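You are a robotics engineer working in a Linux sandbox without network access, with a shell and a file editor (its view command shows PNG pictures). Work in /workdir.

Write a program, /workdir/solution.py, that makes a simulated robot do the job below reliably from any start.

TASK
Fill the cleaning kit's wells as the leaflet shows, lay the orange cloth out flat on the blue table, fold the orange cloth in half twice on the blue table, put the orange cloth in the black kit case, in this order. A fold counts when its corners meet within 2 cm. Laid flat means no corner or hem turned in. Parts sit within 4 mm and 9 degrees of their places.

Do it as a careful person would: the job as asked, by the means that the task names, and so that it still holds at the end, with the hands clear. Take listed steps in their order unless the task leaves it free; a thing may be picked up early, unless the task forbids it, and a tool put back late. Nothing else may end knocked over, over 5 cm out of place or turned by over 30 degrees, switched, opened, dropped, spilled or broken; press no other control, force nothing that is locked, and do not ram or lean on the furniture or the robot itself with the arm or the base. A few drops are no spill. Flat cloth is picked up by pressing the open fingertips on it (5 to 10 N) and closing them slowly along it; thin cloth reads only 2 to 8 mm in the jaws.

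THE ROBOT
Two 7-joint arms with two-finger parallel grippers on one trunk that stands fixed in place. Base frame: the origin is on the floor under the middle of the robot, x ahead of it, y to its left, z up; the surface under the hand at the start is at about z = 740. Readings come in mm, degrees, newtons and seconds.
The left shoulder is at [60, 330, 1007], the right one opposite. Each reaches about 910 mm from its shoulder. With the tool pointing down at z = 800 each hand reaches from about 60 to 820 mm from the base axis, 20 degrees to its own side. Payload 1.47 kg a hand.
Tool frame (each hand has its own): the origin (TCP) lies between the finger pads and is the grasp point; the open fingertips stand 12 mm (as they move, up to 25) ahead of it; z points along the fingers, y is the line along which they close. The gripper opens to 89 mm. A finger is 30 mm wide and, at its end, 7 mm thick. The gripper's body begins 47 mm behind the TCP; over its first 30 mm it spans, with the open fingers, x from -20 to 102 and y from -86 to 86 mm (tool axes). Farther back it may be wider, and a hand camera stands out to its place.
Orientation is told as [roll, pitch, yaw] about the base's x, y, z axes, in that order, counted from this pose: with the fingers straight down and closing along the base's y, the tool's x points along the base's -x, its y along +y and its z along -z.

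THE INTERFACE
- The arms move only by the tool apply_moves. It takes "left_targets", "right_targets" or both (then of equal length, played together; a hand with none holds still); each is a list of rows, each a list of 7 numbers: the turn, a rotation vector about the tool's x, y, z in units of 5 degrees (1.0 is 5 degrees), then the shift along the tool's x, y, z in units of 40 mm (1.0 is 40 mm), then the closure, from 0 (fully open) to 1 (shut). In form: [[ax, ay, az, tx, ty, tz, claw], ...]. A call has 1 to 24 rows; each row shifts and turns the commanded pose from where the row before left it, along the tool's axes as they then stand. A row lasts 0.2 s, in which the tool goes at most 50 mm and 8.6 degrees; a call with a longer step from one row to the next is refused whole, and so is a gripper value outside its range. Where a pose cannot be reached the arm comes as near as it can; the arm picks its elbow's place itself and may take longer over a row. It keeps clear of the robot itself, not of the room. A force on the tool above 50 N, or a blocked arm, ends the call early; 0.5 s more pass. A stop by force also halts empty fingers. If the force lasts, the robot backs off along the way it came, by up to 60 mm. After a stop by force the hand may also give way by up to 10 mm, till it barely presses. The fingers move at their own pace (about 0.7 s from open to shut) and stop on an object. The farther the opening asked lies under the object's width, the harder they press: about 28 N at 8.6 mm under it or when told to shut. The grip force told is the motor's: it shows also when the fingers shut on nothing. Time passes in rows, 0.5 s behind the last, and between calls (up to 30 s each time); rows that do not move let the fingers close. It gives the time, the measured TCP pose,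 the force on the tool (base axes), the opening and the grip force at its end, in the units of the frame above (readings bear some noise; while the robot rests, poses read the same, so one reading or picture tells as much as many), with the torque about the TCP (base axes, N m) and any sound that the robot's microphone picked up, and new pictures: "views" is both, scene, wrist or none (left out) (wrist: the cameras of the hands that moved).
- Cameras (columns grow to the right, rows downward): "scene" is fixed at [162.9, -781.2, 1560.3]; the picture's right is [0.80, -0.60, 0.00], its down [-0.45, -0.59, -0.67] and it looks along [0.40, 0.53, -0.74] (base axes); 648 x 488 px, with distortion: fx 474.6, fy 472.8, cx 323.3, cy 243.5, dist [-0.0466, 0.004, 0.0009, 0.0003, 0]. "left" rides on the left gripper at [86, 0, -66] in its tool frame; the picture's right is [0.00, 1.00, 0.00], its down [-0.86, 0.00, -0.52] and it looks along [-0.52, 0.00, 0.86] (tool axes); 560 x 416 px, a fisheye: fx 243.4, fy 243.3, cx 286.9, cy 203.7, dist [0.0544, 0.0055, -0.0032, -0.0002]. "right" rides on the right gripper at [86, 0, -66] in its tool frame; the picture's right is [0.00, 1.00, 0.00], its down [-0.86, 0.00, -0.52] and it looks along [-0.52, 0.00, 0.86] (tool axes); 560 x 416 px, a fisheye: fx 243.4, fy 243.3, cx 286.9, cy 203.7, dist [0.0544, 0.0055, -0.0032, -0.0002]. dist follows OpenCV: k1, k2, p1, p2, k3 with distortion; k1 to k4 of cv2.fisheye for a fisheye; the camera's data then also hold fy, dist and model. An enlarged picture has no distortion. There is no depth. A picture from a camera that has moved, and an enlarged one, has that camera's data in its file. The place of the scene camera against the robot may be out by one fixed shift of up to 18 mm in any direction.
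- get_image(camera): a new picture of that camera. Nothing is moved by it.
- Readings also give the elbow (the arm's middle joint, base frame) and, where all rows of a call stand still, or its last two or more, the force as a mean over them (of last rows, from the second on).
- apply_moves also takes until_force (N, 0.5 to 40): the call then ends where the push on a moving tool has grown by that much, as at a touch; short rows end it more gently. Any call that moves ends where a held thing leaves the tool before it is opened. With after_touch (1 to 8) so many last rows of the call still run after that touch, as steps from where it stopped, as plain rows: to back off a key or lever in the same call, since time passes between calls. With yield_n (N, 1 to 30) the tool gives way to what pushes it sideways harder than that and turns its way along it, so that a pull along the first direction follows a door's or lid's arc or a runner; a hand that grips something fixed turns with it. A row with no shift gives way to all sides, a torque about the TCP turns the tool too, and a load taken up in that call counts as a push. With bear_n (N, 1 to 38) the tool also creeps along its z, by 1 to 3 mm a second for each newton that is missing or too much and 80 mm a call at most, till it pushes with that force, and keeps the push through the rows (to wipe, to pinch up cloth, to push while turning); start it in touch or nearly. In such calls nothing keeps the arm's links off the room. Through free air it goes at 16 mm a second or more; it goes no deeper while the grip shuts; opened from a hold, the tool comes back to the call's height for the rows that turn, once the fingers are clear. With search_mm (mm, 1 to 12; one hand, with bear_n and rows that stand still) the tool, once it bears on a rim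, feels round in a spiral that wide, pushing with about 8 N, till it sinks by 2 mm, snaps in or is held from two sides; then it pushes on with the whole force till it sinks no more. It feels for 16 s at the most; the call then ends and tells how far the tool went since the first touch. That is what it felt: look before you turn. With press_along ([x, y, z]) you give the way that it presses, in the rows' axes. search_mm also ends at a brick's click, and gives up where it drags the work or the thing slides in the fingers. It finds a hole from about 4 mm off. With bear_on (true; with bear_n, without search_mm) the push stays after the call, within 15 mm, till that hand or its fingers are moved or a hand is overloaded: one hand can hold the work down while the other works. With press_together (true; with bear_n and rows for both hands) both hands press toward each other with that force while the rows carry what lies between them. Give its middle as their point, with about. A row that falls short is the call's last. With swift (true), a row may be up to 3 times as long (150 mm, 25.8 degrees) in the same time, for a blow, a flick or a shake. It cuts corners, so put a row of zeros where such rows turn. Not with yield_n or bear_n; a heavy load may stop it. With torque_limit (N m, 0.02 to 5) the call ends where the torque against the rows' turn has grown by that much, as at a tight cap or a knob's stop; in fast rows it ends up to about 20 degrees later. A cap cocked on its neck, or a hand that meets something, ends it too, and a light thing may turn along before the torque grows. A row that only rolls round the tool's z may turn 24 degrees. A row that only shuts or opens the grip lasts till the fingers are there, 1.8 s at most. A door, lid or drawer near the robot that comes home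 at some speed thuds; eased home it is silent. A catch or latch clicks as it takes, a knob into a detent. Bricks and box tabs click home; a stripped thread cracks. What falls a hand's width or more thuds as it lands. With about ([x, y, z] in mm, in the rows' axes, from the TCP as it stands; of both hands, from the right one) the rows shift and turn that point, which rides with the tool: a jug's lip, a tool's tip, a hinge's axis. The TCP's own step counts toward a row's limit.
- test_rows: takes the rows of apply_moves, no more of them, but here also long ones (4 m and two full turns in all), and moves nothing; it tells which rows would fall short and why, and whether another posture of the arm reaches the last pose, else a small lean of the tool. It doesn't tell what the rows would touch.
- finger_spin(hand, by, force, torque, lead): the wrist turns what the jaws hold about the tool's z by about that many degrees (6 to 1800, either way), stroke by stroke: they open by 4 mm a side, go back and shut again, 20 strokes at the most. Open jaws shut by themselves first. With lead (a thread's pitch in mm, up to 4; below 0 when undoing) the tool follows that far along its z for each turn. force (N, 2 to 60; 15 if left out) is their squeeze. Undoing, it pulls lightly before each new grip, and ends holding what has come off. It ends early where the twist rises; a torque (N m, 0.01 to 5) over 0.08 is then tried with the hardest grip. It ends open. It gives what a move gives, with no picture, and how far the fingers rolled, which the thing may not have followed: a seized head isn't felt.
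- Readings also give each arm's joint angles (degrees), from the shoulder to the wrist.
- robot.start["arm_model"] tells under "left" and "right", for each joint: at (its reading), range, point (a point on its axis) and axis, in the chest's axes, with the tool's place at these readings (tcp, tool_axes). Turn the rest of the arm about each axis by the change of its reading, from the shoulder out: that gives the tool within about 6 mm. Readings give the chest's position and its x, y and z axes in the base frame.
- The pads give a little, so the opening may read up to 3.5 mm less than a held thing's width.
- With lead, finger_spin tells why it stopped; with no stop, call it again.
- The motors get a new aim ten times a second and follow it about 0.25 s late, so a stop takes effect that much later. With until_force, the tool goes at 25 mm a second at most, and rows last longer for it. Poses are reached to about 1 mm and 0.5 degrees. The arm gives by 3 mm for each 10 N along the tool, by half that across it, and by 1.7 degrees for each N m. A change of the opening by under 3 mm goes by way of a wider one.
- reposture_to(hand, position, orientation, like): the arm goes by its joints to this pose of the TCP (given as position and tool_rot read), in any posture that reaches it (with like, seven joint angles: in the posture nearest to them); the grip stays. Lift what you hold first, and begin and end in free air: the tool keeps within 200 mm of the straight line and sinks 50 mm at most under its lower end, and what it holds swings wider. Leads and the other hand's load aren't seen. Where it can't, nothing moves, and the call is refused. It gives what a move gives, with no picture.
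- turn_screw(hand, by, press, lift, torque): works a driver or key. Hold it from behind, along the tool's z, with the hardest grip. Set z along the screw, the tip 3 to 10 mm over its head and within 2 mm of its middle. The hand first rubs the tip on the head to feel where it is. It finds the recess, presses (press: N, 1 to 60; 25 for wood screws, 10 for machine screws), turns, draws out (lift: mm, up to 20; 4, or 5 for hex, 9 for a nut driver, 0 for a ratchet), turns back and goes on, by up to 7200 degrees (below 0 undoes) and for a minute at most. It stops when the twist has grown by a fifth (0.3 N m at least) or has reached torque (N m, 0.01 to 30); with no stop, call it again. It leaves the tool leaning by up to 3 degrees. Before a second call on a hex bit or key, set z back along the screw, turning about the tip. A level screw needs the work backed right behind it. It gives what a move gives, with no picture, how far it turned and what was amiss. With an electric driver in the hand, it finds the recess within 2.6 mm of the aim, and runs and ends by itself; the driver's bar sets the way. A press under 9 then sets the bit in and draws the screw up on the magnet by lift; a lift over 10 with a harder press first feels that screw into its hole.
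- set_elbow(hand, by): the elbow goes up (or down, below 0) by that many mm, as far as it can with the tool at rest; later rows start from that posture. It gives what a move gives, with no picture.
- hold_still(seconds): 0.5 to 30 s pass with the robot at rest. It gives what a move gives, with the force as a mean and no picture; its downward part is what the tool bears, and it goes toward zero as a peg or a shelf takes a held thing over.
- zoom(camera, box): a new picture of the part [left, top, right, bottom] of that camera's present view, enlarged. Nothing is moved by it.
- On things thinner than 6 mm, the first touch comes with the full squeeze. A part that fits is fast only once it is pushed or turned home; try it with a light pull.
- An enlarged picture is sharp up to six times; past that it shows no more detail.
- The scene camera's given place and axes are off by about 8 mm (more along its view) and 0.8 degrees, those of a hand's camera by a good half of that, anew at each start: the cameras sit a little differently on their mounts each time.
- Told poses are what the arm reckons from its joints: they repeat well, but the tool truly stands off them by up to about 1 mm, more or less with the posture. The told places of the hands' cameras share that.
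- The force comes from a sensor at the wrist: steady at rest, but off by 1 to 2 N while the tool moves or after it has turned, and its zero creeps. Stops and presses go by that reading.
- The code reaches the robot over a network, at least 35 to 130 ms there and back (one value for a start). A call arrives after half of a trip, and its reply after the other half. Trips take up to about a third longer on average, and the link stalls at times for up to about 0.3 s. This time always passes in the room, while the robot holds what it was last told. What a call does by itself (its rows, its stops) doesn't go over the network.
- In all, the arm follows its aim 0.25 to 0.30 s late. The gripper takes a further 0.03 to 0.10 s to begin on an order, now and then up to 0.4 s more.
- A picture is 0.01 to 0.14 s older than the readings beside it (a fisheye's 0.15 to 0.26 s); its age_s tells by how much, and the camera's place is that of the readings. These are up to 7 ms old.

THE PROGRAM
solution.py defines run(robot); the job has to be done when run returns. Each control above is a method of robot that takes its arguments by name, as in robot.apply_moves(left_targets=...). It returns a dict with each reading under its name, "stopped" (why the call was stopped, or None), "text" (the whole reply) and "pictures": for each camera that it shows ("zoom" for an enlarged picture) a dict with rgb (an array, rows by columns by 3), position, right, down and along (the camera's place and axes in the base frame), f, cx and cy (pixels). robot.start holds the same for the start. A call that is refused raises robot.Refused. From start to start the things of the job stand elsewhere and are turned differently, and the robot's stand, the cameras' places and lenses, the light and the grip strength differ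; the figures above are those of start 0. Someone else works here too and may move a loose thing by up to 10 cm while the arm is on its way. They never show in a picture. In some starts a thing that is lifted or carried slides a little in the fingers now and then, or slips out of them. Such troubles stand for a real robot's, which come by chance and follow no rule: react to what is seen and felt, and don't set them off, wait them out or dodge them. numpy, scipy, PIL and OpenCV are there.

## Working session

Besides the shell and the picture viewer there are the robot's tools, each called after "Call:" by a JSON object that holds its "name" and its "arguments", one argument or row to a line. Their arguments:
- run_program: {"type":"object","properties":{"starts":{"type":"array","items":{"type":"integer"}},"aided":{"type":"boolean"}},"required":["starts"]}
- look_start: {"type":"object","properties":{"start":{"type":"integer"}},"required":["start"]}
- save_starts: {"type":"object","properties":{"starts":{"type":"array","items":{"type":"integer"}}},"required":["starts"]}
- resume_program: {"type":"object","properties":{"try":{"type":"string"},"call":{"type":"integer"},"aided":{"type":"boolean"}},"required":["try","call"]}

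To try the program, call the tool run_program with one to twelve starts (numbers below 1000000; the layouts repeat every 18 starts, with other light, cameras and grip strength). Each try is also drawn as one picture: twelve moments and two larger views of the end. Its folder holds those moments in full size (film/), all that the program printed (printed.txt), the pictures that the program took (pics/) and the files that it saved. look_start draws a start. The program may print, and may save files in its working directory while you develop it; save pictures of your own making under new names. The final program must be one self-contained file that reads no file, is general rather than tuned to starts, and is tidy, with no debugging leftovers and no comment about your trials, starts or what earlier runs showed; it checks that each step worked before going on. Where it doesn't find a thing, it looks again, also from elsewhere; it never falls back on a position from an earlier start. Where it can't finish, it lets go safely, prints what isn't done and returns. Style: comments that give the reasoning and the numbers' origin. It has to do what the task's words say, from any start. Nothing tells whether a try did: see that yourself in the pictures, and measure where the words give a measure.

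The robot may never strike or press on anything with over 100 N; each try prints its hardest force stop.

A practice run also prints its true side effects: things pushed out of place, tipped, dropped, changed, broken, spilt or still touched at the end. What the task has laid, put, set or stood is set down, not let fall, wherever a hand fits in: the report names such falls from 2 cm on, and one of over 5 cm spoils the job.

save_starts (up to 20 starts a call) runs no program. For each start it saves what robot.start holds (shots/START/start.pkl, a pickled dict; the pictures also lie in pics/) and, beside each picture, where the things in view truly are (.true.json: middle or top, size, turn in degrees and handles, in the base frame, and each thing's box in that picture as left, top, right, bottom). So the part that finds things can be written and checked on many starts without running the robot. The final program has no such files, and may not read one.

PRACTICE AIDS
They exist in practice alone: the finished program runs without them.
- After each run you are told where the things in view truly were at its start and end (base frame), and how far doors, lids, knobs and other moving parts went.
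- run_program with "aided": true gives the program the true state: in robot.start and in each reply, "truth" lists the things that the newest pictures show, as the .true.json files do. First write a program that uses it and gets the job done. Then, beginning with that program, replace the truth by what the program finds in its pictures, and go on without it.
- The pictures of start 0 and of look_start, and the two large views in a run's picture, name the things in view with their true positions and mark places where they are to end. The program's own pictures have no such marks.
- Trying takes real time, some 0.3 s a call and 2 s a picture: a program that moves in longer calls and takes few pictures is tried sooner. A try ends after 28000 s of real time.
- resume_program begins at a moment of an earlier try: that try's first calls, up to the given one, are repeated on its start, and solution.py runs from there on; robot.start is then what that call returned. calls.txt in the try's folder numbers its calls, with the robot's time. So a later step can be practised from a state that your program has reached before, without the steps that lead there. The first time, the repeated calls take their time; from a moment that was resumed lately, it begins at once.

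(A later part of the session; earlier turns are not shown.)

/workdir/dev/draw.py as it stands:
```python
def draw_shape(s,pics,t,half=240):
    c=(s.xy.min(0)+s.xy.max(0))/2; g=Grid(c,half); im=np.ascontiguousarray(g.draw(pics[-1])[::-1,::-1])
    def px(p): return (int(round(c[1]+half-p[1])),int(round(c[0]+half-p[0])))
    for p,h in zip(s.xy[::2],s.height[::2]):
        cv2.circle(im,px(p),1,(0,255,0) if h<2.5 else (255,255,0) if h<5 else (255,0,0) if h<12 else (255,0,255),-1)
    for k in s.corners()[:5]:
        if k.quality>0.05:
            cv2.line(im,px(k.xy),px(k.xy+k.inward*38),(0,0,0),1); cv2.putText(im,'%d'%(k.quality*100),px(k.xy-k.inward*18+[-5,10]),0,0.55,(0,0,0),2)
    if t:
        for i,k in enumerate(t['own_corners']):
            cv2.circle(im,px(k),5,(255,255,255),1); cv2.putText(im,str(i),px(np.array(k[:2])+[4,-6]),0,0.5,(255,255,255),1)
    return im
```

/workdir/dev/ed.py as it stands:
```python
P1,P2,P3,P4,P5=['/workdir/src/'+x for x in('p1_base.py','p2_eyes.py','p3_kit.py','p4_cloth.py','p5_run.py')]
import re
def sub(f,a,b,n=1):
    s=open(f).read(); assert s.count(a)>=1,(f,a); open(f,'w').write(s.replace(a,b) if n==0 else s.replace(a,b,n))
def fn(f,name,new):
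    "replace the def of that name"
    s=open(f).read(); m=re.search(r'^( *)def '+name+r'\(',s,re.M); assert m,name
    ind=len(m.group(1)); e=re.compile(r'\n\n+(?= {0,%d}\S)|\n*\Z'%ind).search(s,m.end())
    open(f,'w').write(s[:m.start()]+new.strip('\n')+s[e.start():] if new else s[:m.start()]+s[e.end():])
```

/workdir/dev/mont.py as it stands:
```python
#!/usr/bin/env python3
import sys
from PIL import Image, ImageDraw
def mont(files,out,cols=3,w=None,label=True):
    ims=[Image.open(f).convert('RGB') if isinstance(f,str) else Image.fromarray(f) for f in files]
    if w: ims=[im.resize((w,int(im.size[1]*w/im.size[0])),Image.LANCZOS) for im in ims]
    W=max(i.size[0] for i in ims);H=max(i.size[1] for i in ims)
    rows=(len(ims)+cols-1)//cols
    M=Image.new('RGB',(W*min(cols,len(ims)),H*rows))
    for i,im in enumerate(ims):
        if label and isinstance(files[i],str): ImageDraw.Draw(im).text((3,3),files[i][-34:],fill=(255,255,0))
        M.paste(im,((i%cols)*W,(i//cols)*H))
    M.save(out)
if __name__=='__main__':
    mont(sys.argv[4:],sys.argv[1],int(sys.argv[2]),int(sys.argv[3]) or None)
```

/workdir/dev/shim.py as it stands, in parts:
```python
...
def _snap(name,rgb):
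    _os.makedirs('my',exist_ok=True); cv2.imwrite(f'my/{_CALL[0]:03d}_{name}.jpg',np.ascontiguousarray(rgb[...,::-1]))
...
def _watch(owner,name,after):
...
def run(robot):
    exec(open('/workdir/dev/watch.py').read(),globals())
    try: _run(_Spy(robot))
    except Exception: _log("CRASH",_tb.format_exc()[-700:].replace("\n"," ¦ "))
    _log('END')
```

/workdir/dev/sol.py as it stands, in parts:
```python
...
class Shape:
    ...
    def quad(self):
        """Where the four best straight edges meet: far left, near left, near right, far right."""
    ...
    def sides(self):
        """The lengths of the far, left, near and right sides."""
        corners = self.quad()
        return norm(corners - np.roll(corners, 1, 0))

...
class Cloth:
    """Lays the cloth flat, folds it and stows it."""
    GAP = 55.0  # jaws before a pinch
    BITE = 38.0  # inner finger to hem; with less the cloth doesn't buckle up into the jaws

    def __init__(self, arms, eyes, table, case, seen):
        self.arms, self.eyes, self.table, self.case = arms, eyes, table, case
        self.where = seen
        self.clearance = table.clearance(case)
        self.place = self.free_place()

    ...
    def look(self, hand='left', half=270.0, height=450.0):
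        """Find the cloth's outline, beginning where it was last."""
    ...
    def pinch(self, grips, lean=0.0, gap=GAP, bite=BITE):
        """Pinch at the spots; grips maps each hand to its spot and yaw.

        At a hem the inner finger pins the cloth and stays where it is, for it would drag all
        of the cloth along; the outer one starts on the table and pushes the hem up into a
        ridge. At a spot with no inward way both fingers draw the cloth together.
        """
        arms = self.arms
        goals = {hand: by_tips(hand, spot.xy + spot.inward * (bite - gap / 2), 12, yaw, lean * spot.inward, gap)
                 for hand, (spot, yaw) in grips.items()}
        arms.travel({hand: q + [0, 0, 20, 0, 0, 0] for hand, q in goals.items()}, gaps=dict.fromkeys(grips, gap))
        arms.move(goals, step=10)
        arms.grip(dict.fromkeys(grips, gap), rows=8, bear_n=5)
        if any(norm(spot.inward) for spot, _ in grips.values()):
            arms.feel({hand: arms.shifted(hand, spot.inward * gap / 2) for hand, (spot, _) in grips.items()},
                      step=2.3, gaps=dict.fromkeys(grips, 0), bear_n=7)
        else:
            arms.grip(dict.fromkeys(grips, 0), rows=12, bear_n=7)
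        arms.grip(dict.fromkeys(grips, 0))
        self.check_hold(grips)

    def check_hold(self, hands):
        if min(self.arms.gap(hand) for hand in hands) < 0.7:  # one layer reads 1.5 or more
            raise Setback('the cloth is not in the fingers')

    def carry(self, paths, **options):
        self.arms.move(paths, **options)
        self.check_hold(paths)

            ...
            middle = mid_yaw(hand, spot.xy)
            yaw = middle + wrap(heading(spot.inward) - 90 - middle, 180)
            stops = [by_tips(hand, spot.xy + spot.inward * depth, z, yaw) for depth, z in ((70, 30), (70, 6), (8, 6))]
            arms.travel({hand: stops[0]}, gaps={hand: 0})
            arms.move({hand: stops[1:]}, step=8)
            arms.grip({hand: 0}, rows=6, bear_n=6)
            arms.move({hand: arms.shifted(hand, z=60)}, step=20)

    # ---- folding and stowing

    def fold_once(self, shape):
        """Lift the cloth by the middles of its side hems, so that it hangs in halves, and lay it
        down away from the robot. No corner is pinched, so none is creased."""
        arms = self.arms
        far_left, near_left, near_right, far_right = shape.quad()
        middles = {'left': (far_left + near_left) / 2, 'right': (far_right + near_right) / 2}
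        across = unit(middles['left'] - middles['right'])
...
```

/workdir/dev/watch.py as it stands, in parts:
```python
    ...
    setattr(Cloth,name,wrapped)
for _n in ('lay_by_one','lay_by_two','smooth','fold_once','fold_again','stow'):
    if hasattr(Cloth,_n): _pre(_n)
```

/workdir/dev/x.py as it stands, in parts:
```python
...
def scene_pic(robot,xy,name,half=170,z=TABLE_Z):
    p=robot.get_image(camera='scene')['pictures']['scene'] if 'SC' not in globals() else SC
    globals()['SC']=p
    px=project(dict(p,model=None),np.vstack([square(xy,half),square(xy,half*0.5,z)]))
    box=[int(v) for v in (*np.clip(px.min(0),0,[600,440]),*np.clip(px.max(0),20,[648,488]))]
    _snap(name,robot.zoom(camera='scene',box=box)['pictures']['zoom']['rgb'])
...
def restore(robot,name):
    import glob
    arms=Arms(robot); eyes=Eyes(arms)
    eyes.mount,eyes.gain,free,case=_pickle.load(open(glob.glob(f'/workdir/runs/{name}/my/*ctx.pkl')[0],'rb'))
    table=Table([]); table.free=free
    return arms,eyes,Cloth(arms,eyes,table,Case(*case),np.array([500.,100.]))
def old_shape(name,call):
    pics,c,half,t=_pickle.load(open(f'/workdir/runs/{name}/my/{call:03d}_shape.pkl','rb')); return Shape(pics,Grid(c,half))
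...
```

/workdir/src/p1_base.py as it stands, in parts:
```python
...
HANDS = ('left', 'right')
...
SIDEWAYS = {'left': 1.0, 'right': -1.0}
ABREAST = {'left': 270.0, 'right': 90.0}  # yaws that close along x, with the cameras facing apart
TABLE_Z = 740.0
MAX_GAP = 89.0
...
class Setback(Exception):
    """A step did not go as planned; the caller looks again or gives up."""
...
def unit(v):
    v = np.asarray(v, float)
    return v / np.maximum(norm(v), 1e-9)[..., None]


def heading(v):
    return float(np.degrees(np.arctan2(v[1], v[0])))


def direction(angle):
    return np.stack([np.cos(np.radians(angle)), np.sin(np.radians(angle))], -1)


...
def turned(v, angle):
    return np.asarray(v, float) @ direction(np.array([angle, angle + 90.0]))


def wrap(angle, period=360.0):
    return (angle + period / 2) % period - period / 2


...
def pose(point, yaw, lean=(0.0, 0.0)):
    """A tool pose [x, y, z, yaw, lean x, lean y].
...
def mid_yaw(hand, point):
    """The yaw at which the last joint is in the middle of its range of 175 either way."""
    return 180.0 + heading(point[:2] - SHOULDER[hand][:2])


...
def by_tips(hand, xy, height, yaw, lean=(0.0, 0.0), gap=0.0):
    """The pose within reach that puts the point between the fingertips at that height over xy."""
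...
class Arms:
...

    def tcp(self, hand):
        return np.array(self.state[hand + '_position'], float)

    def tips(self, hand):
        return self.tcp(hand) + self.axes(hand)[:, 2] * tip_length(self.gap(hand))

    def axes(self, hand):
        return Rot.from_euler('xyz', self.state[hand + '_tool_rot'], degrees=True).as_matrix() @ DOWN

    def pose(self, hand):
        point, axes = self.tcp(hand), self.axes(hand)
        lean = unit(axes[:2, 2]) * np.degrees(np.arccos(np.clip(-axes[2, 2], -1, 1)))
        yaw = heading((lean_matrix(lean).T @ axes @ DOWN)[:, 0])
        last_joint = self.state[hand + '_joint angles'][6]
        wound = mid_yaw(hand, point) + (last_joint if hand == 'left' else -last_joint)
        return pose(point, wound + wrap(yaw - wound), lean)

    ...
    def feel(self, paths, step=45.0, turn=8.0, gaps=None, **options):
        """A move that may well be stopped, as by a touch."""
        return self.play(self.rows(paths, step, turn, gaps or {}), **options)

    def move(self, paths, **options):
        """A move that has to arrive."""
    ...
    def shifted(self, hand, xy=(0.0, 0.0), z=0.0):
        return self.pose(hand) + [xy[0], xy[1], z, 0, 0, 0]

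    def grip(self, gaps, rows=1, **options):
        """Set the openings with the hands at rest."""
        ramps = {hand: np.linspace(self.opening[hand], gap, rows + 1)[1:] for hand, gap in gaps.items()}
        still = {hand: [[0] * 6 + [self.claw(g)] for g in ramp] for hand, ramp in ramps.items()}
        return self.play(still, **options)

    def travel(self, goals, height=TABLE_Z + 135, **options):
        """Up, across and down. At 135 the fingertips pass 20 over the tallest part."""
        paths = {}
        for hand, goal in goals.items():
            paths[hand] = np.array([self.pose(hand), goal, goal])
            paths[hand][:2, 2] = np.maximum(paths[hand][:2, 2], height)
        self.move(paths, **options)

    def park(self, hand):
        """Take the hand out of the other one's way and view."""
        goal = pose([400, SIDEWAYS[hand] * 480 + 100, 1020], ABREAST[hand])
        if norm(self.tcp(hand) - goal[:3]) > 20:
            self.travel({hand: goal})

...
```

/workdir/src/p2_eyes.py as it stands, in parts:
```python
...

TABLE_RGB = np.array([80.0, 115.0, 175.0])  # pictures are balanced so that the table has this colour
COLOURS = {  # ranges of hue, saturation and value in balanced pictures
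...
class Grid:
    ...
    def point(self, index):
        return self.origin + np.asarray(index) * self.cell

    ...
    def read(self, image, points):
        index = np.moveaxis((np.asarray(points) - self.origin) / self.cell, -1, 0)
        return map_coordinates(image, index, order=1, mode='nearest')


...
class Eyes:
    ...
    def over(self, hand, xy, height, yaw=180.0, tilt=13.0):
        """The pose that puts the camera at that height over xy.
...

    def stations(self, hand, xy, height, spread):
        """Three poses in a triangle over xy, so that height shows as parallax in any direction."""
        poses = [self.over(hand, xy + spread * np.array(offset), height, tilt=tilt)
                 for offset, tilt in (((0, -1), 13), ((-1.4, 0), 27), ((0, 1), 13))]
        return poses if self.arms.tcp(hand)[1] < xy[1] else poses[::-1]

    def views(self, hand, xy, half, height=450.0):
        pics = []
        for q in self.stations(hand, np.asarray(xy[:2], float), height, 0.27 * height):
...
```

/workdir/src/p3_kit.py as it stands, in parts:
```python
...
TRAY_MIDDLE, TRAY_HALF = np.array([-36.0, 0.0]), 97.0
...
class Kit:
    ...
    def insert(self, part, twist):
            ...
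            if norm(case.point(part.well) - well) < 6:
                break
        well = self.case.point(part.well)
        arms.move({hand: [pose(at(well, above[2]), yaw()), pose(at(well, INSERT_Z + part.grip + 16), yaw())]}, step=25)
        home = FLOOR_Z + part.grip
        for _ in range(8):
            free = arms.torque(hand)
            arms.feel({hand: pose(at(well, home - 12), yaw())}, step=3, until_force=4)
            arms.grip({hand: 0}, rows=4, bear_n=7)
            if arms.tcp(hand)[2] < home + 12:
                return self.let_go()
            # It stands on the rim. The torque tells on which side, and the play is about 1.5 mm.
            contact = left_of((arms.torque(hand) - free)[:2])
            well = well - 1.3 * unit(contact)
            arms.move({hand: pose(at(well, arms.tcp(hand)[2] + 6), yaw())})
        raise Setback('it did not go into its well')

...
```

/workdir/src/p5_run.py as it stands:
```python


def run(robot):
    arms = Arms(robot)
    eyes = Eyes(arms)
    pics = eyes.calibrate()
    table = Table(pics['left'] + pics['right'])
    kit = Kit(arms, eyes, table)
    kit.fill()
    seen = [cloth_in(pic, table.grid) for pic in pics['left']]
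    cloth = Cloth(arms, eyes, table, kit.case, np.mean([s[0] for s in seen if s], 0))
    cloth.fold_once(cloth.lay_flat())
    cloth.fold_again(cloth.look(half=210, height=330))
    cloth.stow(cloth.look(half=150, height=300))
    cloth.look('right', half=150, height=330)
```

```bash
cd /workdir && python3 - <<'E'
import sys; sys.path.insert(0,'dev')
from ed import *
fn(P2,'stations','''
    def stations(self, hand, xy, height, spread):
        """Three poses in a triangle over xy, so that height shows as parallax in any direction."""
        apex = -1.4 if xy[0] > 450 else 1.4  # on the side where the arm has room
        poses = [self.over(hand, xy + spread * np.array([ahead, aside]), height, tilt=13 - 10 * ahead)
                 for ahead, aside in ((0, -1), (apex, 0), (0, 1))]
        return poses if self.arms.tcp(hand)[1] < xy[1] else poses[::-1]
''')
sub(P1,"""    def tcp(self, hand):""","""    def push(self, hands):
        \"\"\"The most that one of the hands reads along its fingers; in free air, the sensor's creep.\"\"\"
        return max(-self.axes(hand)[:, 2] @ self.state[hand + '_ft_force'] for hand in hands)

    def tcp(self, hand):""")
sub(P4,"""        arms.move(goals, step=10)
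        arms.grip(dict.fromkeys(grips, gap), rows=8, bear_n=5)""","""        creep = arms.push(grips)
        arms.move(goals, step=10)
        arms.grip(dict.fromkeys(grips, gap), rows=8, bear_n=max(5 + creep, 1))""")
sub(P4,"bear_n=7)","bear_n=max(7 + creep, 1))",0)
E
cat > dev/e4.py <<'E'

def slide(self, spots, pivot, angle, shift, yaws, gap=89, force=4):
    arms=self.arms
    def q(h,s,z=0): return by_tips(h,pivot+shift*s+turned(spots[h]-pivot,angle*s),z,yaws[h]+angle*s,gap=gap)
    arms.travel({h:q(h,0,35) for h in spots},gaps=dict.fromkeys(spots,gap))
    f=max(force+arms.push(spots),1)
    arms.move({h:q(h,0,8) for h in spots},step=10)
    arms.grip(dict.fromkeys(spots,gap),rows=8,bear_n=f)
    arms.feel({h:[q(h,s,arms.tips(h)[2]-TABLE_Z) for s in np.linspace(0,1,7)[1:]] for h in spots},step=12,turn=4,bear_n=f)
    arms.move({h:arms.shifted(h,z=60) for h in spots},step=20)
def edge_fold(self,shape,x0,depth=24,lean=45,gap=44,endz=14,endtwist=85,pic=None):
    arms=self.arms
    FL,NL,NR,FR=shape.quad(); near={'left':NL,'right':NR}; far={'left':FL,'right':FR}
    s,c=np.sin(np.radians(lean)),np.cos(np.radians(lean))
    def q(h,x,inset,z,g,tw=90,l=lean): return by_tips(h,(x,near[h][1]-SIDEWAYS[h]*inset),z,ABREAST[h]-SIDEWAYS[h]*tw,(0,-SIDEWAYS[h]*l),g)
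    x=x0-19
    def under(h,z,out=0): return q(h,x,depth*s+gap/2*c-out,-depth*c+gap/2*s+z,gap)
    arms.travel({h:under(h,70,30) for h in HANDS},gaps=dict.fromkeys(HANDS,gap))
    arms.move({h:[under(h,-8,30),under(h,-8),under(h,0)] for h in HANDS},step=12)
    pic and pic('under')
    arms.feel({h:q(h,x,depth,2,0) for h in HANDS},step=1.5,gaps=dict.fromkeys(HANDS,0))
    arms.grip(dict.fromkeys(HANDS,0))
    pic and pic('held')
    self.check_hold(HANDS)
    paths={}
    for h,side in SIDEWAYS.items():
        a0=np.array([x,near[h][1]-side*depth]); b0=far[h]-(x-near[h][0],side*depth)
        paths[h]=[by_tips(h,a0+(b0-a0)*(1-np.cos(a))/2,2+95*np.sin(a)+(endz-2)*a/np.pi,ABREAST[h]-side*(90-(90+endtwist)*a/np.pi),(0,-side*(lean+15*np.sin(a)))) for a in np.linspace(0,np.pi,13)[1:]]
    self.carry({h:p[:6] for h,p in paths.items()},step=18)
    pic and pic('mid')
    self.carry({h:p[6:] for h,p in paths.items()},step=18)
    pic and pic('end')
    arms.grip(dict.fromkeys(HANDS,14))
    arms.move({h:[arms.shifted(h,(0,side*30),15),arms.shifted(h,(0,side*40),90)] for h,side in SIDEWAYS.items()},step=10)
    self.where=(FL+FR)/2-(74,0)
def run(robot):
    arms,eyes,cloth=restore(robot,'030_start17'); x0=280
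    s=old_shape('030_start17',137); FL,NL,NR,FR=s.quad()
    mid=(NL+NR)/2; ang=90-heading(NL-NR)
    pic=lambda n: scene_pic(robot,(x0+120,230),n,200,900)
    slide(cloth,{'left':mid+(110,0)},mid,ang,np.array([x0-28,230])-mid,{'left':180})
    cloth.where=np.array([x0+120,230.]); s=cloth.look(half=220)
    edge_fold(cloth,s,x0,pic=lambda n:[_snap(n+h,robot.get_image(camera=h)['pictures'][h]['rgb']) for h in HANDS])
    s=cloth.look(half=210,height=330); FL,NL,NR,FR=s.quad()
    c=s.quad().mean(0)
    slide(cloth,{'left':c},c,180-heading(FL-FR),np.array([x0+120,270])-c,{'left':180})
    cloth.where=np.array([x0+120,270.]); s=cloth.look(half=220)
E
dev/B dev/e4.py
```

```text
1176 dev/sol.py
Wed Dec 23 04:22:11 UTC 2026
```

Call:
{"name": "resume_program", "arguments": {
  "try": "030_start17",
  "call": 137,
  "aided": true
}}

```text
start 17: the program ran to its end; ended at 327 s after 49 calls; force stops 0; side effects: none; picture: runs/031_start17/film.png
truly, at the start (base frame, mm): solvent bottle middle [636.0, -43.0, 784.0], turned 52.0 degrees; swab tube middle [583.0, -204.0, 781.0], turned 61.0 degrees; reel cleaner middle [641.0, -145.0, 776.0], turned -114.0 degrees; orange cloth middle [522.0, 184.0, 758.0], its own corners [[458.0, 257.0, 741.0], [483.0, 198.0, 741.0], [522.0, 52.0, 741.0], [607.0, 278.0, 741.0]], 34% lying open; blue table top [630.0, 0.0, 740.0], turned -90.0 degrees; black kit case top [440.0, -254.0, 744.0], turned -90.0 degrees; black kit case middle [440.0, -290.0, 755.0], turned -90.0 degrees; leaflet middle [791.0, -152.0, 873.0], turned -94.0 degrees
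truly, at the end (base frame, mm): solvent bottle middle [502.0, -391.0, 787.0], turned 126.0 degrees; swab tube middle [442.0, -393.0, 785.0], turned 16.0 degrees; reel cleaner middle [380.0, -392.0, 780.0], turned 91.0 degrees; orange cloth middle [403.0, 269.0, 741.0], its own corners [[262.0, 353.0, 745.0], [263.0, 322.0, 726.0], [550.0, 324.0, 743.0], [545.0, 349.0, 741.0]], 54% lying open; blue table top [630.0, 0.0, 740.0], turned -90.0 degrees; black kit case top [440.0, -254.0, 744.0], turned -90.0 degrees; black kit case middle [440.0, -290.0, 755.0], turned -90.0 degrees
```

```bash
cd /workdir; dev/C 031_start17 . 250 | grep -v 'look>' ; python3 dev/mont.py pics/a.png 4 420 $(ls runs/031_start17/my/*.jpg)
```

```text
1 239.0 restore>__init__ 
PLACE [470. 78.]
SHAPE area 0.997 1.0 corners [([618,242],0.95,1,2),([326,230],0.85,0,3),([632,-54],0.8,2,0),([335,-65],0.78,3,6)] sides [295,296,299,298] lack [4,5,7,2] K [328,227,741,616,242,741,631,-54,747,339,-60,752]
4 242.4 slide>travel l[440,82,787][0,0,180] g89.0 
5 243.7 slide l[440,83,761][0,0,180] g89.0 
6 246.0 slide>grip l[440,83,753][0,0,180] g89.0 
7 250.3 slide l[363,226,753][0,0,179] g89.3 ([264,371,723,544,373,741,546,77,748,256,88,730],0.97)
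8 251.6 slide l[361,227,812][0,0,179] g89.0 ([265,372,721,543,374,741,546,79,748,257,88,725],0.95)
SHAPE area 0.938 0.95 corners [([546,79],0.93,2,0),([544,375],0.9,1,1),([264,373],0.75,0,1),([264,80],0.4,3,10)] sides [295,279,297,279] lack [7,2,3,1] K [265,372,721,543,374,741,546,79,748,257,88,725]
15 266.9 edge_fold>travel l[261,392,825][45,0,180] g44.2 r[261,68,825][-45,0,-180] g44.5 
16 269.8 edge_fold l[261,362,755][45,0,180] g44.2 r[261,98,756][-45,0,180] g44.5 ([265,365,728,543,374,741,546,79,748,254,93,737],0.96)
19 272.9 edge_fold l[261,372,760][45,0,-180] g2.6 r[262,89,759][-45,0,-180] g1.9 ([266,360,747,539,378,741,545,80,747,252,93,754],0.97)
20 273.9 edge_fold>grip l[261,372,760][45,0,-180] g2.6 r[262,89,759][-45,0,-180] g1.9 
23 278.5 edge_fold>carry l[413,372,856][4,-60,-95] g2.6 r[406,84,856][-5,-60,96] g1.9 ([412,358,844,538,377,741,547,81,747,406,94,860],0.55)
25 edge_fold ([412,358,844,538,377,741,547,81,748,406,93,860],0.55)
26 283.2 edge_fold>carry l[562,369,771][-45,-4,-3] g2.6 r[554,85,771][45,-4,4] g1.9 ([560,356,758,538,377,741,547,81,748,562,90,767],0.52)
27 edge_fold ([560,356,758,538,377,741,547,81,748,561,90,767],0.52)
29 284.7 edge_fold>grip l[562,370,772][-45,-4,-3] g13.4 r[554,83,772][45,-4,4] g14.1 ([561,351,761,539,377,741,549,81,744,569,90,759],0.52)
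30 288.0 edge_fold l[562,410,861][-45,-4,-3] g13.1 r[554,44,861][45,-4,4] g14.1 ([571,369,752,540,377,741,549,81,743,573,87,741],0.54)
SHAPE area 0.539 0.54 corners [([416,77],0.81,2,133),([574,85],0.8,3,2),([573,374],0.77,0,5),([412,376],0.7,1,127)] sides [299,162,301,155] lack [4,4,3,5] K [571,369,752,540,377,741,549,81,743,573,87,741]
39 308.0 slide>travel l[491,228,787][0,0,-180] g86.4 
40 309.3 slide l[492,227,760][0,0,-180] g86.4 
41 311.6 slide>grip l[492,227,754][0,0,-180] g87.0 ([571,369,752,540,377,741,549,81,743,573,86,741],0.54)
42 317.1 slide l[402,270,754][0,0,-90] g88.0 ([263,353,747,262,323,728,550,324,743,545,349,741],0.55)
43 318.4 slide l[400,271,812][0,0,-89] g86.4 ([262,353,745,263,322,726,550,324,743,545,349,741],0.54)
SHAPE area 0.531 0.54 corners [([552,193],0.92,2,130),([259,359],0.88,0,6),([548,351],0.86,3,3),([253,199],0.82,1,123)] sides [156,293,162,294] lack [6,0,3,2] K [262,353,745,263,322,726,550,324,743,545,349,741]
END
```

View /workdir/pics/a.png

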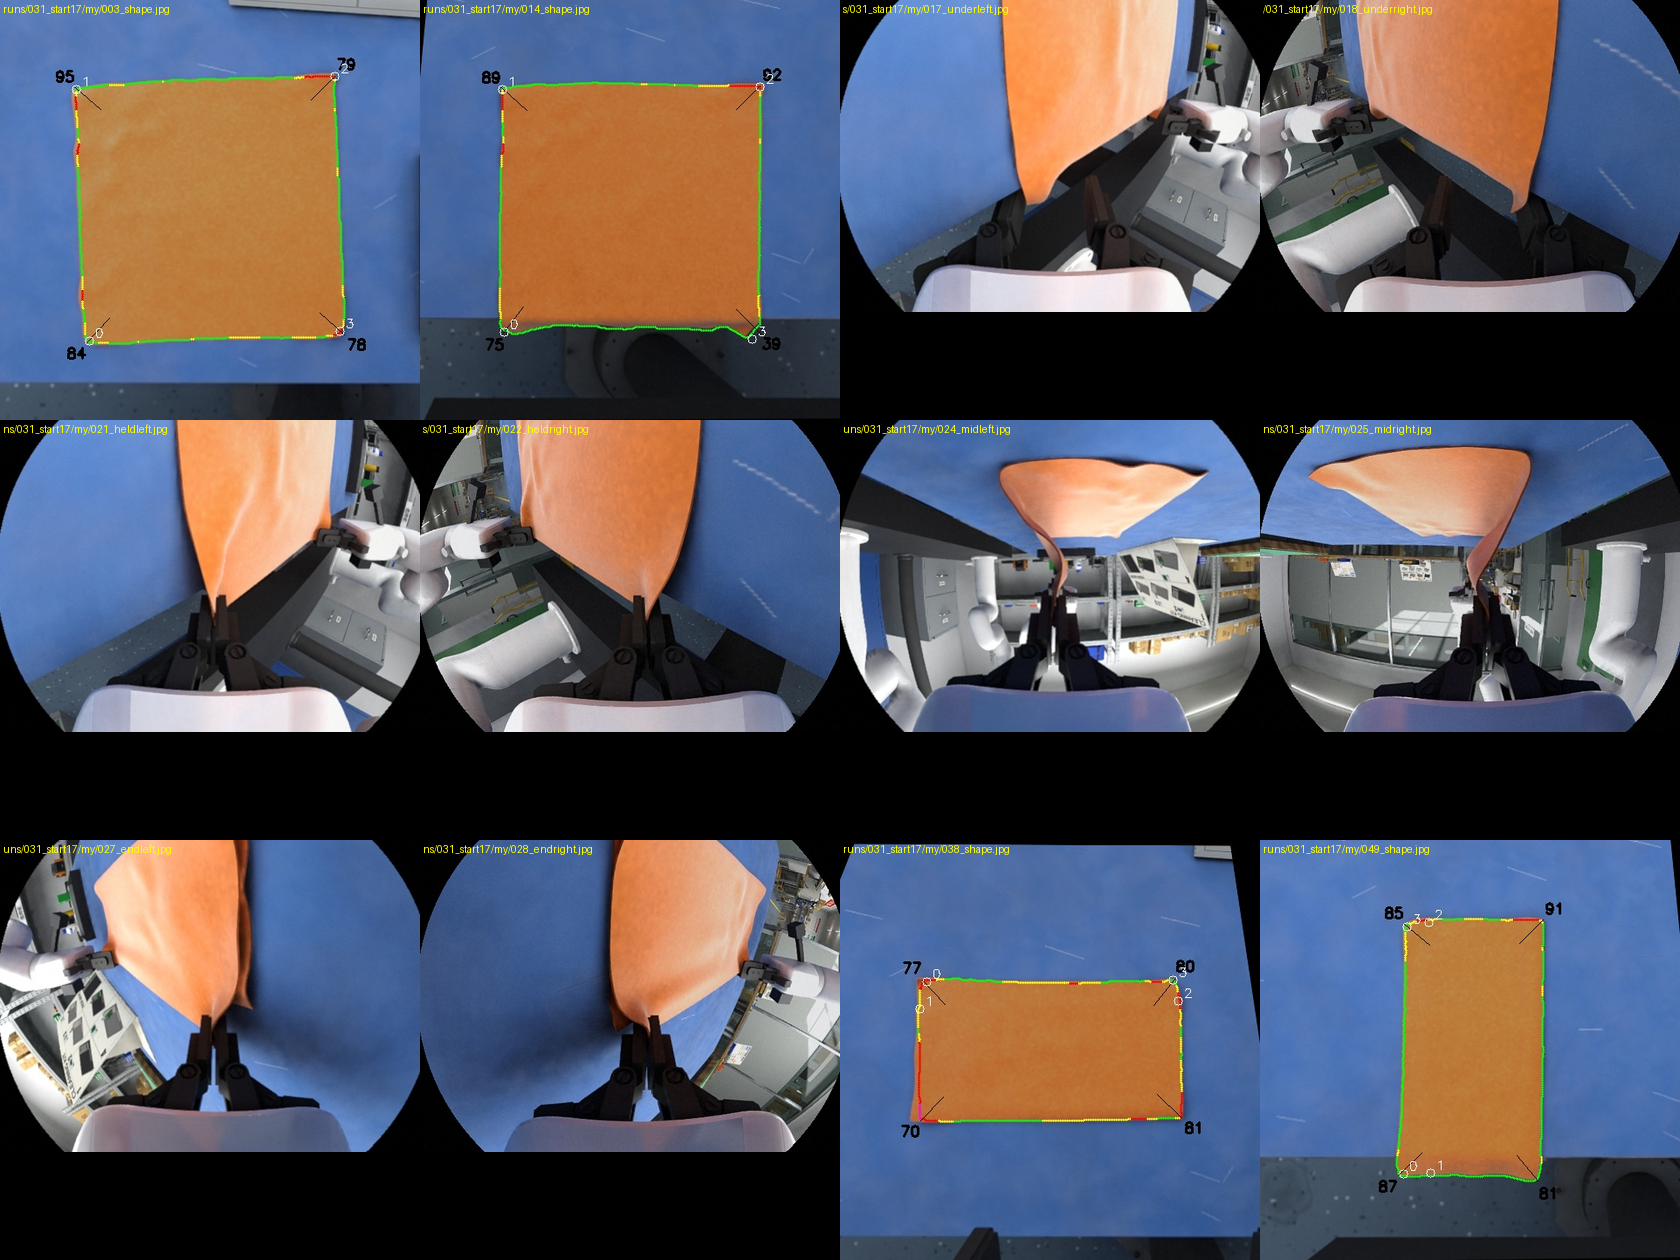

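```bash
cd /workdir
python3 - <<'E'
import sys; sys.path.insert(0,'dev')
from ed import *
s=open(P4).read()
s=s[:s.index("    # ---- folding and stowing")]+'''    # ---- working at the table's edge

    def slide(self, xy, goal, angle):
        """Press the open fingers on the cloth at xy, and move and turn it; all of it follows."""
        arms, hand = self.arms, 'left'
        arms.park('right')
        yaw = mid_yaw(hand, xy) - angle / 2
        arms.travel({hand: by_tips(hand, xy, 40, yaw, gap=MAX_GAP)}, gaps={hand: MAX_GAP})
        force = max(4 + arms.push([hand]), 1)
        arms.move({hand: arms.shifted(hand, z=-28)}, step=10)
        arms.grip({hand: MAX_GAP}, rows=10, bear_n=force)
        arms.feel({hand: arms.pose(hand) + [*(goal - xy), 0, angle, 0, 0]}, step=12, turn=4, bear_n=force)
        arms.move({hand: arms.shifted(hand, z=60)}, step=20)

    def overhang(self, shape, side, by, y):
        """Slide the cloth so that one side (0 far, 1 left, 2 near, 3 right) juts out over the near edge.

        Gives the corners as they then lie, or would if they didn't droop.
        """
        corners = np.roll(shape.quad(), 2 - side, 0)
        for _ in range(3):
            hem, angle = corners[1:3].mean(0), wrap(90 - heading(corners[1] - corners[2]))
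            goal = turned(corners - hem, angle) + (self.edge - by, y)
            if np.all(abs(goal - corners)[1:3] < (3, 25)):
                return corners
            self.where = goal.mean(0)
            self.slide(corners.mean(0), self.where, angle)
            seen = self.look(half=220, height=380).quad()
            corners = seen.copy()
            corners[1:3, 0] = goal[1:3, 0] + (seen - goal)[[0, 3], 0]
            if abs(seen - goal).max() > 30:
                break
        raise Setback('the cloth did not follow the hand to the edge')

    def take(self, grips):
        """Close the jaws on both faces of the overhang; grips give the fingertips' place, their way and the yaw."""
        arms, gap = self.arms, 56.0

        def lower_finger(*stops):
            """Paths that bring the lower fingertip so far back, away from the table and up."""
            rise = gap / 2 * np.sqrt(0.5)
            return {hand: [by_tips(hand, xy + way * (rise - back) - (away, 0), z + rise, yaw, 45 * way, gap)
                           for back, away, z in stops] for hand, (xy, way, yaw) in grips.items()}

        arms.travel({hand: path[0] for hand, path in lower_finger((45, 8, 50)).items()}, gaps=dict.fromkeys(grips, gap))
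        arms.move(lower_finger((45, 8, -32), (0, 0, -32), (7, 6, -17), (7, 0, -15)), step=10)
        arms.move({hand: by_tips(hand, xy, 2, yaw, 45 * way) for hand, (xy, way, yaw) in grips.items()},
                  step=1.5, gaps=dict.fromkeys(grips, 0))
        arms.grip(dict.fromkeys(grips, 0))
        self.check_hold(grips)

    def take_corners(self, corners):
        """Take the two near corners from the sides. Gives the fingertips' places."""
        places = {hand: np.array([self.edge - 19, corner[1] - SIDEWAYS[hand] * 24])
                  for hand, corner in zip(HANDS, corners[1:3])}
        self.take({hand: (xy, np.array([0, -SIDEWAYS[hand]]), 180.0) for hand, xy in places.items()})
        return places

    def withdraw(self, hands):
        """Open a little and draw the lower finger out from under the cloth."""
        arms = self.arms
        arms.grip({hand: arms.gap(hand) + 12 for hand in hands})
        backs = {hand: -unit(arms.pose(hand)[4:]) for hand in hands}
        arms.move({hand: [arms.shifted(hand, 28 * back, 16), arms.shifted(hand, 40 * back, 90)]
                   for hand, back in backs.items()}, step=10)

    def fold(self, shape, side):
        """Turn one side over onto the opposite one, corner onto corner."""
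        corners = self.overhang(shape, side, self.OVERHANG, self.lane)
        starts = self.take_corners(corners)
        paths = {}
        for hand, near, far in zip(HANDS, corners[[1, 2]], corners[[0, 3]]):
            start, side = starts[hand], SIDEWAYS[hand]
            end = far + (start - near) * (-1, 1) - (4, 0)
            paths[hand] = [by_tips(hand, start + (end - start) * (1 - np.cos(np.pi * share)) / 2,
                                   2 + 95 * np.sin(np.pi * share) + 12 * share, 180 + side * 175 * share,
                                   (0, -side * (45 + 15 * np.sin(np.pi * share))))
                           for share in np.linspace(0, 1, 13)[1:]]
        self.carry(paths, step=18)
        self.where = np.average(corners, 0, [3, 1, 1, 3])
        self.withdraw(HANDS)

    def stow(self, shape):
        arms, hand = self.arms, 'right'
        corners = self.overhang(shape, 0, 28, 130)
        arms.park('left')
        xy = np.array([self.edge - 4, corners[1:3, 1].mean()])
        self.take({hand: (xy, np.array([1.0, 0.0]), 270.0)})
        self.carry({hand: [by_tips(hand, xy + (x, 0), z, 270, (lean, 0))
                           for x, z, lean in ((30, 60, 35), (100, 130, 0), (100, 200, 0))]}, step=15)
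        tray, way = self.case.point(TRAY_MIDDLE), direction(wrap(self.case.yaw, 90) + 90)
        stops = [by_tips(hand, tray + way * ahead, z, heading(way) + 90, -lean * way)
                 for ahead, z, lean in ((-75, 200, 0), (-75, 140, 0), (-30, 100, 20), (15, 60, 40), (46, 16, 45))]
        self.carry({hand: stops[0]}, step=25)
        self.carry({hand: stops[1:]}, step=10)
        self.where = tray
        self.withdraw([hand])
'''
open(P4,'w').write(s)
sub(P4,"    GAP = 55.0","    OVERHANG = 22.0\n    GAP = 55.0")
sub('dev/watch.py',"'fold_once','fold_again'","'lay_by_edge','fold','slide'")
E
cat > dev/e4.py <<'E'

_slide=Cloth.slide
def slide(self, xy, goal, angle):
    arms, hand = self.arms, 'left'
    arms.park('right')
    yaw = mid_yaw(hand, xy) - angle / 2
    arms.travel({hand: by_tips(hand, xy, 40, yaw, gap=MAX_GAP)}, gaps={hand: MAX_GAP})
    force = max(4 + arms.push([hand]), 1)
    arms.move({hand: arms.shifted(hand, z=-28)}, step=10)
    arms.grip({hand: MAX_GAP}, rows=10, bear_n=force)
    q=arms.pose(hand) + [*(goal - xy), 0, angle, 0, 0]
    for d in (9,6,3,0): arms.feel({hand: q+[d,0,0,0,0,0]}, step=12, turn=4, bear_n=force)
    arms.move({hand: arms.shifted(hand, z=60)}, step=20)
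Cloth.slide=slide
def run(robot):
    arms,eyes,cloth=restore(robot,'030_start17'); cloth.edge=280; cloth.lane=230
    _watch(Cloth,'take',lambda r,s,g:[_snap('held'+h,robot.get_image(camera=h)['pictures'][h]['rgb']) for h in g])
    cloth.fold(old_shape('030_start17',137),2)
    cloth.fold(cloth.look(half=210,height=330),1)
    cloth.stow(cloth.look(half=150,height=300))
    cloth.look('right',half=150,height=330)
E
dev/B dev/e4.py
```

```text
1228 dev/sol.py
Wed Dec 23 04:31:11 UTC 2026
```

Call:
{"name": "resume_program", "arguments": {
  "try": "030_start17",
  "call": 137,
  "aided": true
}}

```text
start 17: the program ran to its end; ended at 302 s after 45 calls; force stops 0; side effects: none; picture: runs/032_start17/film.png
truly, at the start (base frame, mm): solvent bottle middle [636.0, -43.0, 784.0], turned 52.0 degrees; swab tube middle [583.0, -204.0, 781.0], turned 61.0 degrees; reel cleaner middle [641.0, -145.0, 776.0], turned -114.0 degrees; orange cloth middle [522.0, 184.0, 758.0], its own corners [[458.0, 257.0, 741.0], [483.0, 198.0, 741.0], [522.0, 52.0, 741.0], [607.0, 278.0, 741.0]], 34% lying open; blue table top [630.0, 0.0, 740.0], turned -90.0 degrees; black kit case top [440.0, -254.0, 744.0], turned -90.0 degrees; black kit case middle [440.0, -290.0, 755.0], turned -90.0 degrees; leaflet middle [791.0, -152.0, 873.0], turned -94.0 degrees
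truly, at the end (base frame, mm): solvent bottle middle [502.0, -391.0, 787.0], turned 126.0 degrees; swab tube middle [442.0, -393.0, 785.0], turned 16.0 degrees; reel cleaner middle [380.0, -392.0, 780.0], turned 91.0 degrees; orange cloth middle [409.0, 229.0, 741.0], its own corners [[265.0, 372.0, 733.0], [550.0, 377.0, 741.0], [556.0, 83.0, 748.0], [263.0, 87.0, 749.0]], 98% lying open; blue table top [630.0, 0.0, 740.0], turned -90.0 degrees; black kit case top [440.0, -254.0, 744.0], turned -90.0 degrees; black kit case middle [440.0, -290.0, 755.0], turned -90.0 degrees
```

```bash
cd /workdir; dev/C 032_start17 . 250 | grep -v 'look>' | grep -E '\(|SHAPE|CRASH|REF|reach'; python3 dev/mont.py pics/a.png 4 420 $(ls runs/032_start17/my/*.jpg)
```

```text
SHAPE area 0.997 1.0 corners [([618,242],0.95,1,2),([326,230],0.85,0,3),([632,-54],0.8,2,0),([335,-65],0.78,3,6)] sides [295,296,299,298] lack [4,5,7,2] K [328,227,741,616,242,741,631,-54,747,339,-60,752]
7 250.7 fold>overhang>slide l[417,228,753][0,0,149] g89.0 ([270,368,737,557,376,741,564,81,748,274,84,752],1.0)
8 251.6 fold>overhang>slide l[414,229,753][0,0,149] g89.0 ([268,371,734,556,378,741,562,83,748,271,86,751],0.98)
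9 252.5 fold>overhang>slide l[410,229,753][0,0,150] g89.0 ([267,372,733,551,379,741,561,85,748,268,86,750],0.98)
10 253.4 fold>overhang>slide l[408,229,753][0,0,149] g89.0 ([265,372,732,549,379,741,559,86,748,266,86,750],0.98)
11 254.7 fold>overhang>slide l[406,229,812][0,0,149] g89.0 ([265,371,732,549,379,741,559,86,748,266,86,750],0.98)
SHAPE area 0.993 0.98 corners [([550,382],0.91,1,3),([560,87],0.82,2,1),([256,377],0.8,0,11),([262,79],0.79,3,8)] sides [295,286,303,300] lack [5,3,7,2] K [265,371,732,549,379,741,559,86,748,266,86,750]
21 271.1 fold>overhang>slide l[416,229,753][0,0,164] g89.3 ([268,370,733,549,380,741,562,83,747,269,87,751],0.98)
23 272.9 fold>overhang>slide l[410,229,753][0,0,164] g89.0 ([266,370,733,549,379,741,560,83,748,267,86,750],0.98)
24 274.0 fold>overhang>slide l[408,228,753][0,0,164] g89.0 ([265,370,733,549,378,741,558,84,748,265,86,750],0.98)
25 275.5 fold>overhang>slide l[406,229,811][0,0,164] g89.0 ([265,370,732,549,378,741,558,84,748,265,86,750],0.98)
SHAPE area 0.992 0.98 corners [([559,84],0.92,2,1),([550,379],0.85,1,1),([261,374],0.85,0,5),([261,81],0.81,3,6)] sides [295,286,302,300] lack [6,3,7,2] K [265,370,732,549,378,741,558,84,748,265,86,750]
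34 289.8 overhang>slide>grip l[409,230,753][0,0,164] g89.0 ([265,370,733,549,378,741,558,83,748,265,85,750],0.98)
35 290.8 fold>overhang>slide l[416,231,754][0,0,164] g89.0 ([268,370,734,550,378,741,560,81,747,268,88,751],0.98)
36 291.7 fold>overhang>slide l[413,233,753][0,0,164] g89.0 ([268,371,733,551,378,741,560,81,747,268,88,751],0.98)
37 292.6 fold>overhang>slide l[411,232,753][0,0,164] g89.3 ([267,372,733,551,378,741,559,83,748,267,88,750],0.98)
38 293.5 fold>overhang>slide l[407,232,754][0,0,164] g89.0 ([265,372,733,550,377,741,556,83,748,263,87,749],0.98)
SHAPE area 0.991 0.98 corners [([551,379],0.89,1,2),([558,83],0.82,2,1),([260,80],0.79,3,7),([257,377],0.76,0,9)] sides [295,283,302,301] lack [5,3,8,2] K [265,372,733,550,377,741,556,83,748,263,87,749]
CRASH Traceback (most recent call last): ¦ File "solution.py",line 1334,in run ¦ try: _run(_Spy(robot)) ¦ ~~~~^^^^^^^^^^^^^ ¦ File "solution.py",line 1281,in run ¦ cloth.fold(old_shape('030_start17',137),2) ¦ ~~~~~~~~~~^^^^^^^^^^^^^^^^^^^^^^^^^^^^^^^
```

View /workdir/pics/a.png

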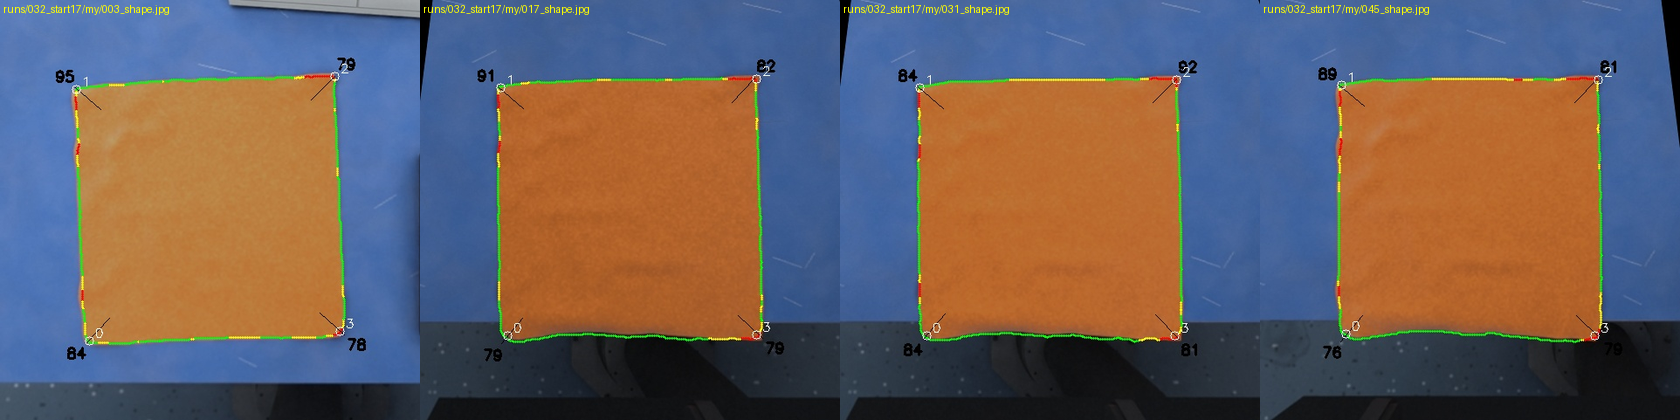

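```bash
cd /workdir && sed -i 's/< (3, 25))/< (7, 25))/; s/OVERHANG = 22.0/OVERHANG = 24.0/' src/p4_cloth.py && python3 - <<'E'
s=open('dev/e4.py').read(); open('dev/e4.py','w').write('\n'+s[s.index('def run'):])
E
dev/B dev/e4.py
```

```text
1228 dev/sol.py
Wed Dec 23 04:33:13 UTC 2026
```

Call:
{"name": "resume_program", "arguments": {
  "try": "030_start17",
  "call": 137,
  "aided": true
}}

```text
start 17: the program ran to its end; ended at 413 s after 77 calls; force stops 0; side effects: none; picture: runs/033_start17/film.png
truly, at the start (base frame, mm): solvent bottle middle [636.0, -43.0, 784.0], turned 52.0 degrees; swab tube middle [583.0, -204.0, 781.0], turned 61.0 degrees; reel cleaner middle [641.0, -145.0, 776.0], turned -114.0 degrees; orange cloth middle [522.0, 184.0, 758.0], its own corners [[458.0, 257.0, 741.0], [483.0, 198.0, 741.0], [522.0, 52.0, 741.0], [607.0, 278.0, 741.0]], 34% lying open; blue table top [630.0, 0.0, 740.0], turned -90.0 degrees; black kit case top [440.0, -254.0, 744.0], turned -90.0 degrees; black kit case middle [440.0, -290.0, 755.0], turned -90.0 degrees; leaflet middle [791.0, -152.0, 873.0], turned -94.0 degrees
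truly, at the end (base frame, mm): solvent bottle middle [502.0, -391.0, 787.0], turned 126.0 degrees; swab tube middle [442.0, -393.0, 785.0], turned 16.0 degrees; reel cleaner middle [380.0, -392.0, 780.0], turned 91.0 degrees; orange cloth middle [326.0, 129.0, 742.0], its own corners [[260.0, 57.0, 732.0], [257.0, 66.0, 744.0], [265.0, 57.0, 729.0], [266.0, 55.0, 730.0]], 26% lying open; blue table top [630.0, 0.0, 740.0], turned -90.0 degrees; black kit case top [440.0, -254.0, 744.0], turned -90.0 degrees
```

```bash
cd /workdir; dev/C 033_start17 . 250 | grep -v 'look>' | grep -E '\(|SHAPE|CRASH|REF|reach' | sed -E 's/corners.*sides/sides/'; python3 dev/mont.py pics/a.png 4 400 $(ls runs/033_start17/my/*.jpg)
```

```text
SHAPE area 0.997 1.0 sides [295,296,299,298] lack [4,5,7,2] K [328,227,741,616,242,741,631,-54,747,339,-60,752]
6 246.2 overhang>slide>grip l[480,87,753][0,0,151] g89.0 ([328,227,741,616,242,741,631,-54,747,339,-59,752],1.0)
7 249.7 fold>overhang>slide l[407,229,753][0,0,149] g89.3 ([262,367,729,546,376,741,554,81,748,262,84,748],0.97)
8 251.1 fold>overhang>slide l[404,230,811][0,0,149] g89.0 ([262,368,729,546,377,741,554,81,748,261,85,747],0.97)
SHAPE area 0.983 0.97 sides [296,286,297,299] lack [7,1,6,1] K [262,368,729,546,377,741,554,81,748,261,85,747]
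16 267.3 fold>take_corners>take l[260,353,760][45,0,180] g55.7 r[262,100,761][-45,0,180] g56.0 ([263,368,737,546,377,741,554,81,748,261,85,747],0.97)
17 270.2 fold>take_corners>take l[262,368,761][45,0,180] g1.9 r[260,84,760][-45,0,180] g1.9 ([259,364,758,546,377,741,554,81,748,262,84,760],0.98)
18 271.1 take_corners>take>grip l[262,368,761][45,0,180] g1.9 r[261,84,760][-45,0,180] g1.9 ([259,364,758,546,377,741,554,81,748,263,84,760],0.98)
21 277.0 fold>carry l[478,373,844][-36,-49,-46] g1.9 r[476,86,845][36,-49,46] g1.9 ([479,368,843,546,377,741,552,81,748,474,84,842],0.54)
22 280.1 fold>carry l[549,373,769][-45,-4,-3] g1.9 r[548,89,771][45,-4,4] g1.9 ([551,370,766,546,376,741,552,81,747,545,89,771],0.48)
23 281.4 fold>withdraw>grip l[549,372,769][-45,-4,-3] g14.1 r[548,89,771][45,-4,4] g14.1 ([558,365,763,548,377,741,553,81,744,557,89,764],0.49)
24 284.5 fold>withdraw l[550,412,860][-45,-4,-3] g14.1 r[549,49,860][45,-4,4] g14.1 ([560,374,747,548,377,741,553,81,745,560,85,741],0.49)
SHAPE area 0.498 0.49 sides [296,149,302,146] lack [3,5,3,2] K [560,374,747,548,377,741,553,81,745,560,85,741]
35 309.1 overhang>slide>grip l[487,230,755][0,0,121] g87.0 ([560,374,747,548,377,741,553,81,745,561,84,741],0.49)
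36 314.5 fold>overhang>slide l[407,231,755][0,0,-148] g87.0 ([264,306,744,264,294,733,558,293,745,553,303,741],0.5)
37 315.9 fold>overhang>slide l[405,232,814][0,0,-148] g86.7 ([263,306,743,264,294,732,557,293,745,553,303,741],0.51)
SHAPE area 0.501 0.51 sides [146,300,148,301] lack [4,3,4,2] K [263,306,743,264,294,732,557,293,745,553,303,741]
46 335.5 fold>take_corners>take l[260,299,760][45,0,180] g2.9 r[261,171,762][-46,0,-180] g2.9 ([263,301,762,260,291,751,556,294,744,551,303,741],0.49)
50 342.3 fold>carry l[478,298,845][-36,-50,-47] g2.9 r[471,165,845][36,-50,46] g2.9 ([475,305,841,479,286,840,556,294,744,551,303,741],0.28)
51 345.4 fold>carry l[552,295,771][-45,-4,-4] g2.6 r[542,165,771][45,-4,4] g3.2 ([544,297,771,554,285,761,556,293,744,552,302,741],0.25)
52 347.4 fold>withdraw>grip l[552,293,771][-46,-4,-4] g14.4 r[542,166,771][45,-4,4] g14.7 ([551,294,763,553,283,760,557,292,741,553,301,741],0.25)
53 350.5 fold>withdraw l[553,340,861][-44,-4,-3] g14.4 r[544,119,859][44,-4,3] g14.7 ([562,289,743,560,278,753,560,288,741,558,292,741],0.26)
SHAPE area 0.256 0.26 sides [150,151,151,150] lack [3,6,4,1] K [562,289,743,560,278,753,560,288,741,558,292,741]
64 375.4 overhang>slide>grip l[483,222,757][0,0,-106] g87.0 ([562,289,743,560,279,753,560,288,741,558,292,741],0.26)
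65 380.9 stow>overhang>slide l[401,173,757][0,0,160] g87.7 ([464,90,744,454,94,753,464,93,741,467,95,741],0.27)
66 385.8 stow>overhang>slide l[329,130,756][0,0,78] g87.7 ([258,57,736,258,66,749,263,57,732,265,55,733],0.26)
67 387.1 stow>overhang>slide l[327,131,815][0,0,78] g86.7 ([260,57,732,257,66,744,265,57,729,266,55,730],0.26)
SHAPE area 0.251 0.26 sides [151,141,152,150] lack [4,0,4,5] K [260,57,732,257,66,744,265,57,729,266,55,730]
77 413.1 stow>take r[228,129,762][45,0,-90] g56.0 ["right hand out of reach,approached as far as the arm can: row 8 (row 8: the arm would meet the robot's body; short by 9.0 mm and 0.0 degrees)"] 
CRASH 150,height=300)) ¦ ~~~~~~~~~~^^^^^^^^^^^^^^^^^^^^^^^^^^^^^^^^^ ¦ File "<string>",line 22,in wrapped ¦ File "solution.py",line 1204,in stow ¦ self.take({hand: (xy,np.array([1.0,0.0]),270.0)}) ¦ ~~~~~~~~~^^^^^^^^^^^^^^^^^^^^^^^^^^^^^^^^^^^^^^^^^^
```

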